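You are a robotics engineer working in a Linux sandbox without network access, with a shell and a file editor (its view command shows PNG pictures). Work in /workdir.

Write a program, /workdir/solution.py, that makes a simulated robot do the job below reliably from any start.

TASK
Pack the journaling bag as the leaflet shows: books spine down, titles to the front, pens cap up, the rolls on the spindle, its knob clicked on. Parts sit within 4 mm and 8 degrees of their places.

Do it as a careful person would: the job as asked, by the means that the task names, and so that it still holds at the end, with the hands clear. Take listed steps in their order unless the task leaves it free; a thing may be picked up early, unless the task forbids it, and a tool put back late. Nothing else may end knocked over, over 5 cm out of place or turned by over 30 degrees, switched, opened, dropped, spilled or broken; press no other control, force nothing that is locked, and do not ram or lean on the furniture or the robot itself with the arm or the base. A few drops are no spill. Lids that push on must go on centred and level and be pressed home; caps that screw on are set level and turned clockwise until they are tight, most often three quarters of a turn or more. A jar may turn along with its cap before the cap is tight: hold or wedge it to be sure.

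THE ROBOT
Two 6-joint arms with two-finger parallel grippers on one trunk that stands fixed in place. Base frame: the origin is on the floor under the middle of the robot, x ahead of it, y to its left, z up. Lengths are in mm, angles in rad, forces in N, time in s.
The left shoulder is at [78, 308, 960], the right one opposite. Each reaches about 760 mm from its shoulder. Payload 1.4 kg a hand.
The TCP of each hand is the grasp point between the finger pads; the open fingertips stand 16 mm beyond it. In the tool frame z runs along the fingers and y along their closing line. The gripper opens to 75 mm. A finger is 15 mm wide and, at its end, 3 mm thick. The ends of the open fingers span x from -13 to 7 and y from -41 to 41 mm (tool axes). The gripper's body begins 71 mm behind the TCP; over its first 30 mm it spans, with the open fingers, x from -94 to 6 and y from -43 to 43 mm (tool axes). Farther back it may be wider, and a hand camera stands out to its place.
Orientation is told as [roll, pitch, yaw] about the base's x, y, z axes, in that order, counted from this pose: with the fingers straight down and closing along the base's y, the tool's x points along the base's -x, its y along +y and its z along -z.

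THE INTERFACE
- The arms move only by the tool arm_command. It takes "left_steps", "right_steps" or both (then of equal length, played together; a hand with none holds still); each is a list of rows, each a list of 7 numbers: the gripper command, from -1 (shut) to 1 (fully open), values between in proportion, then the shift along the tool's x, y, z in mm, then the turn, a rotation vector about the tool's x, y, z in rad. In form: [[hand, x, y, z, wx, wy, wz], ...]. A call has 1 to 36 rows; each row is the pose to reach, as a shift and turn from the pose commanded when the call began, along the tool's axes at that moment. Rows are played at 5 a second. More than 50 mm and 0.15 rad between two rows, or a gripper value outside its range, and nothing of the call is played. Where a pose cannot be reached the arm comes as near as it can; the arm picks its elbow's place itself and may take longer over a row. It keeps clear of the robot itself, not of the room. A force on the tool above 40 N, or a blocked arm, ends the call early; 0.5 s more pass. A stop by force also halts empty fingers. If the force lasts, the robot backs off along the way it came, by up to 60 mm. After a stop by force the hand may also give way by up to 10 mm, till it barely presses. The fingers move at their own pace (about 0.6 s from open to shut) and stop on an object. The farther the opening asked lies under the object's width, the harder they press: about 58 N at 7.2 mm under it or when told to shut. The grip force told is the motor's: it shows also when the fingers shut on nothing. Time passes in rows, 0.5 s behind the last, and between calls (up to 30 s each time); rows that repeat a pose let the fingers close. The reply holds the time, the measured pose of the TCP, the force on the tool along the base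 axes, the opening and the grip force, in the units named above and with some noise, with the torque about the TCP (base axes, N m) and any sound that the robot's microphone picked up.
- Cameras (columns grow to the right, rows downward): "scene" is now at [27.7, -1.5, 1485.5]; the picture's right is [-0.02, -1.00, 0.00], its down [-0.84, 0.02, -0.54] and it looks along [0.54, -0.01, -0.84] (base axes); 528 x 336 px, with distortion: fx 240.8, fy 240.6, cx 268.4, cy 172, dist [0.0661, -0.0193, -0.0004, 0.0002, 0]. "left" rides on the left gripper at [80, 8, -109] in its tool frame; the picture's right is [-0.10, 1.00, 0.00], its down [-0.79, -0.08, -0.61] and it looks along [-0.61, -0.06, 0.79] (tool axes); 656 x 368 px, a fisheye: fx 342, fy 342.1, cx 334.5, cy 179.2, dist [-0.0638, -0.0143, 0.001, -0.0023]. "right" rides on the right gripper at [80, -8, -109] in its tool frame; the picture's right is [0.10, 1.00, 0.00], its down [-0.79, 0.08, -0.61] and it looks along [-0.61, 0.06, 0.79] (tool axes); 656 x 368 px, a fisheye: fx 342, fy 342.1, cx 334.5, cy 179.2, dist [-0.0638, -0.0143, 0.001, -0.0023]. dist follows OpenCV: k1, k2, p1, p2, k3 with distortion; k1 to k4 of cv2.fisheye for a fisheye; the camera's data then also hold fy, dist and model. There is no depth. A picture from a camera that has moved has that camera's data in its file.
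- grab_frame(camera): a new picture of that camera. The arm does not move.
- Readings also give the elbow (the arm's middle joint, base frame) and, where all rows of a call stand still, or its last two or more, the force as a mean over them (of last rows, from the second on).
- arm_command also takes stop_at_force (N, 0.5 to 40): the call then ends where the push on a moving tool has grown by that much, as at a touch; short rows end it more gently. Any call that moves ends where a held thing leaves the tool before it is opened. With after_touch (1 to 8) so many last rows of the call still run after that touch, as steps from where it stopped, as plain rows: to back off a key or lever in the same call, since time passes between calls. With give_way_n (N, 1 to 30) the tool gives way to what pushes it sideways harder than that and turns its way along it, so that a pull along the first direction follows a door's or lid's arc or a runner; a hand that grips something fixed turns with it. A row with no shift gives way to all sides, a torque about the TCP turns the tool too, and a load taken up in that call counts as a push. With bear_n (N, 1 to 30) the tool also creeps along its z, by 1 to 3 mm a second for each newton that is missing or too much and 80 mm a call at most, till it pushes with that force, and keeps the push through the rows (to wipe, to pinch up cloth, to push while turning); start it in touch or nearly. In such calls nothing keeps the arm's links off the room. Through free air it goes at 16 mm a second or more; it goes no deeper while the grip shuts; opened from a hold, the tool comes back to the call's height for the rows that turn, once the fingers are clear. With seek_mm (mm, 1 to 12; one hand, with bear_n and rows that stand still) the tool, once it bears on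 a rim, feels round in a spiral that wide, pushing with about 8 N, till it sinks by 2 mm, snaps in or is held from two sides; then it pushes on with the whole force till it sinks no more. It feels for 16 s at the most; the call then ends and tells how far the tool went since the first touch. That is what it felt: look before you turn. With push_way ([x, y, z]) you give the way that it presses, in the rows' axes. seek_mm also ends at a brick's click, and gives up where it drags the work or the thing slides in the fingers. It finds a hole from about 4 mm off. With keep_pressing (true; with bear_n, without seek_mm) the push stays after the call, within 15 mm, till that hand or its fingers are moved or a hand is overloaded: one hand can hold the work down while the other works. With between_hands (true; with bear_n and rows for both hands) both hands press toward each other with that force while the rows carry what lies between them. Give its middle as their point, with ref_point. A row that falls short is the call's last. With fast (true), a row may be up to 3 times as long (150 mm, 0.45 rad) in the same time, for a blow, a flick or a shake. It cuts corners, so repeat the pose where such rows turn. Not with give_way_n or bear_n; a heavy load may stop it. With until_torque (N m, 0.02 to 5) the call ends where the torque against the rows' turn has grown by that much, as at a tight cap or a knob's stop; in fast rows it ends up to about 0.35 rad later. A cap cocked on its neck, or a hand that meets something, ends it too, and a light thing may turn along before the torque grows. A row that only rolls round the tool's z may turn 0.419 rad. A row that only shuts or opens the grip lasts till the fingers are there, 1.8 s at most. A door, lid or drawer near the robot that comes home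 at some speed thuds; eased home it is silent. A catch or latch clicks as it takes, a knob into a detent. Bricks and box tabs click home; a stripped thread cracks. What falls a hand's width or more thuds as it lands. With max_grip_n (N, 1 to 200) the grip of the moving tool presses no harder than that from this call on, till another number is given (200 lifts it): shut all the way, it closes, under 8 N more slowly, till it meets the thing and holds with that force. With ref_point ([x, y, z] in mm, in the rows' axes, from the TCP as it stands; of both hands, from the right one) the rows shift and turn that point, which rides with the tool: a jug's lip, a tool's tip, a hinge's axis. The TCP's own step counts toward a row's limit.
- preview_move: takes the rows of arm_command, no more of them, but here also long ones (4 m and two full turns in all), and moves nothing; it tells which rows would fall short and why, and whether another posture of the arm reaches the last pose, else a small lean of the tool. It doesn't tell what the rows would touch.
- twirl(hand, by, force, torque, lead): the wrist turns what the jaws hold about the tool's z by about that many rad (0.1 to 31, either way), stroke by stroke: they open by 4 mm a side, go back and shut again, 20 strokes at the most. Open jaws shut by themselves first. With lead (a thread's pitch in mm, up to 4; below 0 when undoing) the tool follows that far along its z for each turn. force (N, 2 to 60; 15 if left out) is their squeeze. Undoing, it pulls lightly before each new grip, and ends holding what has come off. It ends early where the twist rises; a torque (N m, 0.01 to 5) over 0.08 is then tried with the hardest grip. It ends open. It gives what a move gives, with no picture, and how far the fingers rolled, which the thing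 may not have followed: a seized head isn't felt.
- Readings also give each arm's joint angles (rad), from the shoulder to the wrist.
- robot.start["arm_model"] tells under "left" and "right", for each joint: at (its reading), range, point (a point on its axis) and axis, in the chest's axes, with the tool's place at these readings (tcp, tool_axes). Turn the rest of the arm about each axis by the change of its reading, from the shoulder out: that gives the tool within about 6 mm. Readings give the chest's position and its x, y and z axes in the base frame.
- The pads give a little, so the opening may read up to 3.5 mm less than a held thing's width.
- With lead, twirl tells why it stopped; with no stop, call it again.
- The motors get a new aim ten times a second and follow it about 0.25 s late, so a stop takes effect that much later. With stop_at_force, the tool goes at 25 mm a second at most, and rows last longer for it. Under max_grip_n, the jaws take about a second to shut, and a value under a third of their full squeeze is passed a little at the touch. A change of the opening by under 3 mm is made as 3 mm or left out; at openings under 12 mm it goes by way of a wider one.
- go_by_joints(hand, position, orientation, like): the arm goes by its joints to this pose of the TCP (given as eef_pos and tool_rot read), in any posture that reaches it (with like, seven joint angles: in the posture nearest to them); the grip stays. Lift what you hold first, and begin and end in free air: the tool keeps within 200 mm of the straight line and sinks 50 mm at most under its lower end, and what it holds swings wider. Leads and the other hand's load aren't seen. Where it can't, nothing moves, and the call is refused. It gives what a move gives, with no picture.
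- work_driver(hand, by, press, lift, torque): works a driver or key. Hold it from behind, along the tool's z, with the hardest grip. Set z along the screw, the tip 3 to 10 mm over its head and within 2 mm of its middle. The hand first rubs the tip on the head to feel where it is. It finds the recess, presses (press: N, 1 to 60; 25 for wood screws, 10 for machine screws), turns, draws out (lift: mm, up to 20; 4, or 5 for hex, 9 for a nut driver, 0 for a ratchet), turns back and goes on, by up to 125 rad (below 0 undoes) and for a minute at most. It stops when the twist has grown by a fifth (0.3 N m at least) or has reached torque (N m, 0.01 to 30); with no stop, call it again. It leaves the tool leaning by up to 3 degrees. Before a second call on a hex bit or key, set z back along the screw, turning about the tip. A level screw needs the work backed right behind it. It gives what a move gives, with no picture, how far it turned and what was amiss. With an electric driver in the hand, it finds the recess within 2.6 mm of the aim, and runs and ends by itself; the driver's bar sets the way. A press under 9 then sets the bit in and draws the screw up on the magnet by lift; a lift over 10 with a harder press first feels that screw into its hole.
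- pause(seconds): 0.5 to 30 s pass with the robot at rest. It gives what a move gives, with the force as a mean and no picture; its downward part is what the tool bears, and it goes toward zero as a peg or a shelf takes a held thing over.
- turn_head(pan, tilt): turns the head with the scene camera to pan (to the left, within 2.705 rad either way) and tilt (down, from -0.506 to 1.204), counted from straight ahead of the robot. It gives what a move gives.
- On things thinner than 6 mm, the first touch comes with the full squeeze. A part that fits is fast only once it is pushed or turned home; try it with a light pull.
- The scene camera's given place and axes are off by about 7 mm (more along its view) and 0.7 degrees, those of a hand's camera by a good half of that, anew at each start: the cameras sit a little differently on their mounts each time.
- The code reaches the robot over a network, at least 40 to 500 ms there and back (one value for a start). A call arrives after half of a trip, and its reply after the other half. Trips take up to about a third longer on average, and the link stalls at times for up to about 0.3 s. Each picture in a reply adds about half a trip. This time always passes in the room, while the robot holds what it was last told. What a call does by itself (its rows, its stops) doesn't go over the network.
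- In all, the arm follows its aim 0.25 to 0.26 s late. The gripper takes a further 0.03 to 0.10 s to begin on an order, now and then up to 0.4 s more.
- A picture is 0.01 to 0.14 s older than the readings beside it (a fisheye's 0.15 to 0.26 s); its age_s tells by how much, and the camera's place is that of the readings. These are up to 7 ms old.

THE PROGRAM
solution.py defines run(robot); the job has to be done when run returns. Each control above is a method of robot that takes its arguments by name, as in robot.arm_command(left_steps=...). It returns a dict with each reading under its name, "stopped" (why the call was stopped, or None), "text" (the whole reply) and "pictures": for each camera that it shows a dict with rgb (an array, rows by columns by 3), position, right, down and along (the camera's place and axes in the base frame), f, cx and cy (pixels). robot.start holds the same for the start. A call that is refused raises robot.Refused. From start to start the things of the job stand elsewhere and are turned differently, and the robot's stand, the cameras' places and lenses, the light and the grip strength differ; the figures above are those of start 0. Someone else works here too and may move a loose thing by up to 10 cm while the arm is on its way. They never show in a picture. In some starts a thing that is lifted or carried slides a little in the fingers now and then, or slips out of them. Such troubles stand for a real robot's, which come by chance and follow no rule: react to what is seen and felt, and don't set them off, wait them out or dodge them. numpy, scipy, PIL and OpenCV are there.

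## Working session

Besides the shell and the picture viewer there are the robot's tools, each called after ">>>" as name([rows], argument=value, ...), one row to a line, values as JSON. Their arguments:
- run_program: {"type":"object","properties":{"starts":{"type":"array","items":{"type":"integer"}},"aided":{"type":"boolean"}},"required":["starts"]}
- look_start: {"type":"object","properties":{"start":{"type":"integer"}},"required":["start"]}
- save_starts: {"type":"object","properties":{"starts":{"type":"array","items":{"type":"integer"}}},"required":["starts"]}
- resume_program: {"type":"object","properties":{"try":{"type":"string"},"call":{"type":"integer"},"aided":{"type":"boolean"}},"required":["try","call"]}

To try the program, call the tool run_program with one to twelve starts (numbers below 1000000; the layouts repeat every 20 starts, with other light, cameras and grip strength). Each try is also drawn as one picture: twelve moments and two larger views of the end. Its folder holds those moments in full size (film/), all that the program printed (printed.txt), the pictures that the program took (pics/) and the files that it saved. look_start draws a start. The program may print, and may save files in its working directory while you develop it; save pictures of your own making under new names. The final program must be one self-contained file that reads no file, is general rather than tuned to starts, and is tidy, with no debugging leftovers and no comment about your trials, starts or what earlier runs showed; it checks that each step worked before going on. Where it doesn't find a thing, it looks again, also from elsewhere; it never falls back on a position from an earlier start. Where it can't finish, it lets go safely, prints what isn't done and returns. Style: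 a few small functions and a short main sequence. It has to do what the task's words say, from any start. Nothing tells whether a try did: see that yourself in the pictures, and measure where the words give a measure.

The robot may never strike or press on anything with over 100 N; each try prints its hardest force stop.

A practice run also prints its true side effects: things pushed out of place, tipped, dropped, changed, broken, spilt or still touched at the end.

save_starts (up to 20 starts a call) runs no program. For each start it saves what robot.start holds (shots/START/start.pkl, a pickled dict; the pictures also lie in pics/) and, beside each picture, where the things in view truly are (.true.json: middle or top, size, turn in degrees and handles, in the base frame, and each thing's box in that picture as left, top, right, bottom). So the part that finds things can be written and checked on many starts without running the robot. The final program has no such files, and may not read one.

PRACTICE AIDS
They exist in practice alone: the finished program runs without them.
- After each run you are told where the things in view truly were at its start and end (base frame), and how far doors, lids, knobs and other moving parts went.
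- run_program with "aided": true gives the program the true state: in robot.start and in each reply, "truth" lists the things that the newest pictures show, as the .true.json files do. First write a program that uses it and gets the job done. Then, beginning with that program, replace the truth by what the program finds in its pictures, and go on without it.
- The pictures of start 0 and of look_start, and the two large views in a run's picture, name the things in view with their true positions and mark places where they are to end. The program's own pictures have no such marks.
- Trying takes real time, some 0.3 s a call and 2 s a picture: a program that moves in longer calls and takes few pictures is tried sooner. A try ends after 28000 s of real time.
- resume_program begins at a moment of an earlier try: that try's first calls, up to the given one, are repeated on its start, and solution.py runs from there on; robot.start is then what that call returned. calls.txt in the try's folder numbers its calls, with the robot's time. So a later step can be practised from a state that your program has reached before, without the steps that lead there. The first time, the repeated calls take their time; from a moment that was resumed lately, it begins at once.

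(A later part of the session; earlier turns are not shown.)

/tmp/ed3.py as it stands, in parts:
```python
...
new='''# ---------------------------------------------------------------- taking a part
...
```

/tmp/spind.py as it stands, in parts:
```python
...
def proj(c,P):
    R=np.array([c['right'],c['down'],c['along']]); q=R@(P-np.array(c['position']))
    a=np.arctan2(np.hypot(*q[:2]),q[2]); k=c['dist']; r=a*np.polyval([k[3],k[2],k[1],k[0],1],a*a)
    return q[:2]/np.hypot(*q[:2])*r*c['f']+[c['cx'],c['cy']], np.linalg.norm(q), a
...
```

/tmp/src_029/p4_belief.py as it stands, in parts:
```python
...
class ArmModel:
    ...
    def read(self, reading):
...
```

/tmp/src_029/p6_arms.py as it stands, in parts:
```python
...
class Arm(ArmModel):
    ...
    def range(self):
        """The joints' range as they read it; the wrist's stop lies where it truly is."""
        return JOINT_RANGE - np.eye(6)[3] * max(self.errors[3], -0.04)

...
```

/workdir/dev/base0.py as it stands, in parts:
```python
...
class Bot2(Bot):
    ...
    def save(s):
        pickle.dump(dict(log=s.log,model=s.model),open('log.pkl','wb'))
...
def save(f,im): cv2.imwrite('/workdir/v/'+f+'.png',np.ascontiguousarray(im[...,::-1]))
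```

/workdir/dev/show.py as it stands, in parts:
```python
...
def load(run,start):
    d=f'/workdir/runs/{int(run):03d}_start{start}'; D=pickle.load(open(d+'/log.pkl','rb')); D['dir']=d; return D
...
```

View /workdir/v/a.png

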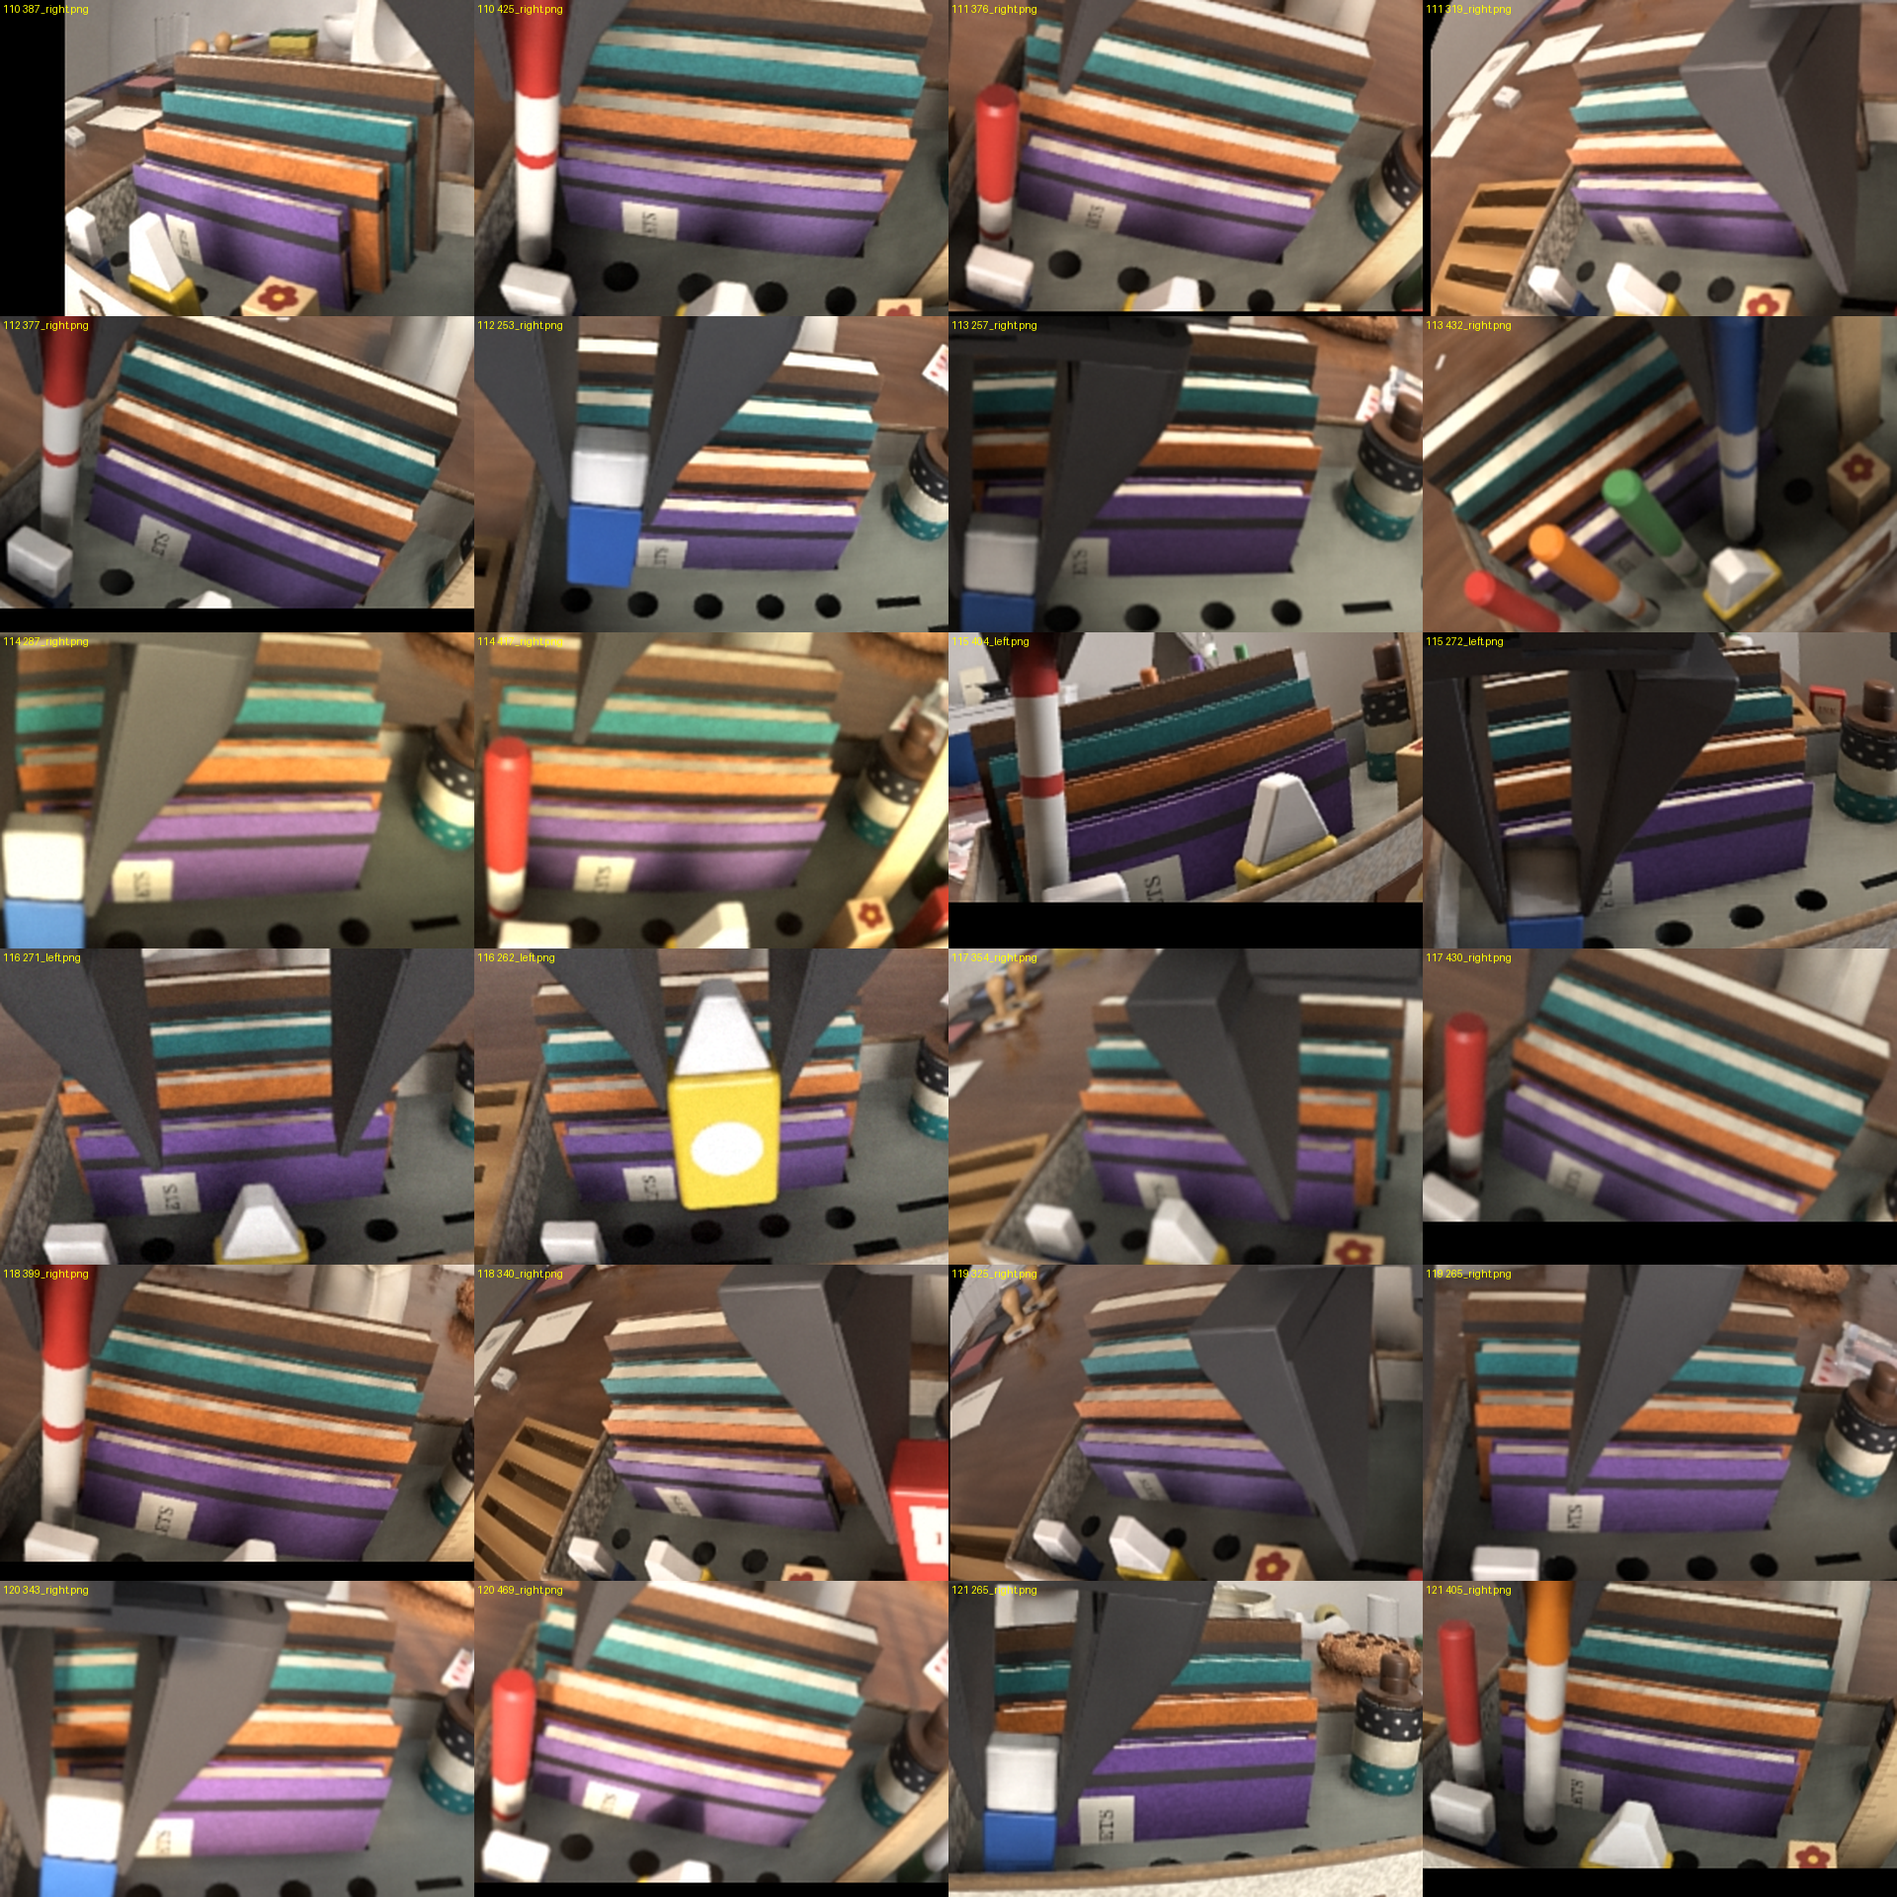

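```bash
cd /workdir; rm -f v/a.png; cat > /tmp/rack.py <<'E'
exec(open('/tmp/spind.py').read().split('N=4')[0])
SW,SH=320,240
M=Image.new('RGB',(SW*6,SH*6))
for i,s in enumerate(range(110,122)):
    L=json.load(open(f'shots/{s%20}/pics/000_scene.true.json'))['things']
    T={t['name']:t for t in L}
    print(s,[(n[:7],T[n]['yaw']) for n in ('journaling bag','ticket album','pocket diary','sketchbook','travel journal') if n in T])
    c=np.array(T['pocket diary']['centre']); b=np.array(T['travel journal']['centre'])-np.array(T['ticket album']['centre']); b[2]=0; b/=np.linalg.norm(b)
    P=c+b*12+[0,0,10]
    cand=[]
    for f in sorted(glob.glob(f'runs/029_start{s}/pics/*.png'))[:42]:
        cam=json.load(open(f[:-3]+'json'))
        if cam['model']!='fisheye': continue
        px,d,a=proj(cam,P)
        if a>1.1 or not(50<px[0]<606 and 20<px[1]<260) or d>480: continue
        v=(P-np.array(cam['position']))/d
        pen=0.3 if 170<px[0]<500 and px[1]>160 else 0
        cand.append((abs(v@b-0.33)+pen+d/1500,f,px,d))
    cand.sort(key=lambda t:t[0])
    for j,(e,f,px,d) in enumerate(cand[:3]):
        im=Image.open(f).convert('RGB'); h=32000/d
        im=im.crop((int(px[0]-h*4/3),int(px[1]-h),int(px[0]+h*4/3),int(px[1]+h))).resize((SW,SH),Image.LANCZOS).point(lambda x:255*(x/255)**.7)
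        ImageDraw.Draw(im).text((3,3),f'{s} {f.split("/")[-1]}',fill='yellow')
        M.paste(im,((i%2*3+j)*SW,i//2*SH))
M.save('v/a.png')
E
python3 /tmp/rack.py
```

```text
110 [('journal', -90.0), ('ticket ', -90.0), ('pocket ', -90.0), ('sketchb', -90.0), ('travel ', -90.0)]
111 [('journal', -86.0), ('ticket ', -84.0), ('pocket ', -84.0), ('sketchb', -84.0), ('travel ', -84.0)]
112 [('journal', -92.0), ('ticket ', -93.0), ('pocket ', -93.0), ('sketchb', -93.0), ('travel ', -93.0)]
113 [('journal', -97.0), ('ticket ', -88.0), ('pocket ', -88.0), ('sketchb', -88.0), ('travel ', -88.0)]
114 [('journal', -85.0), ('ticket ', -91.0), ('pocket ', -91.0), ('sketchb', -91.0), ('travel ', -91.0)]
115 [('journal', -167.0), ('ticket ', -95.0), ('pocket ', -95.0), ('sketchb', -95.0), ('travel ', -95.0)]
116 [('journal', -90.0), ('ticket ', -86.0), ('pocket ', -86.0), ('sketchb', -86.0), ('travel ', -86.0)]
117 [('journal', -98.0), ('ticket ', -74.0), ('pocket ', -74.0), ('sketchb', -74.0), ('travel ', -74.0)]
118 [('journal', -90.0), ('ticket ', -100.0), ('pocket ', -100.0), ('sketchb', -100.0), ('travel ', -100.0)]
119 [('journal', -102.0), ('ticket ', -95.0), ('pocket ', -95.0), ('sketchb', -95.0), ('travel ', -95.0)]
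120 [('journal', -90.0), ('ticket ', -95.0), ('pocket ', -95.0), ('sketchb', -95.0), ('travel ', -95.0)]
121 [('journal', -91.0), ('ticket ', -91.0), ('pocket ', -91.0), ('sketchb', -91.0), ('travel ', -91.0)]
```

View /workdir/v/a.png

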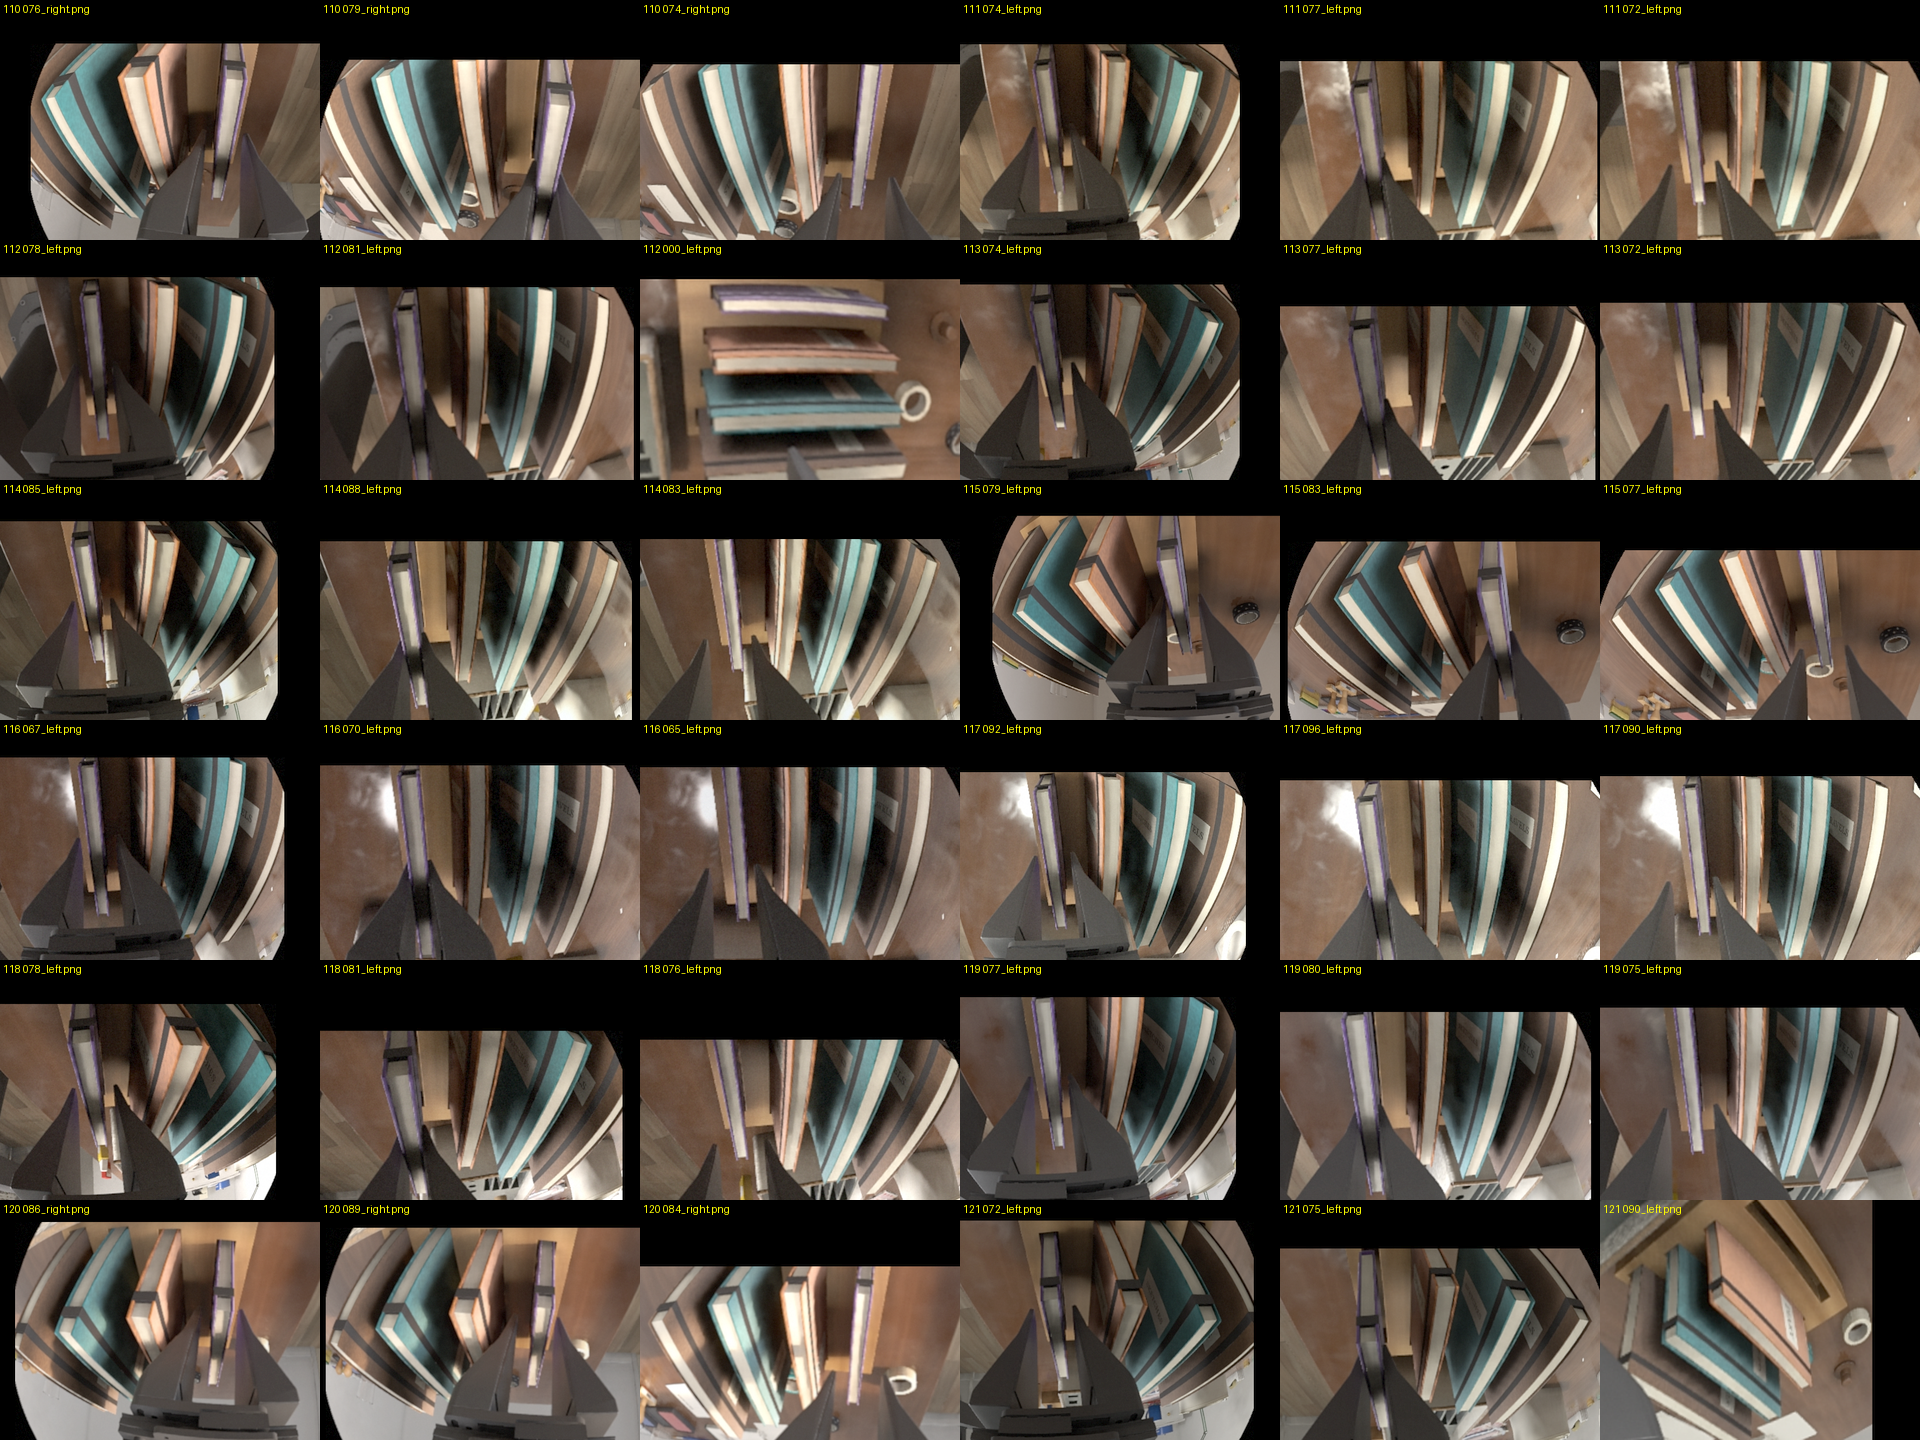

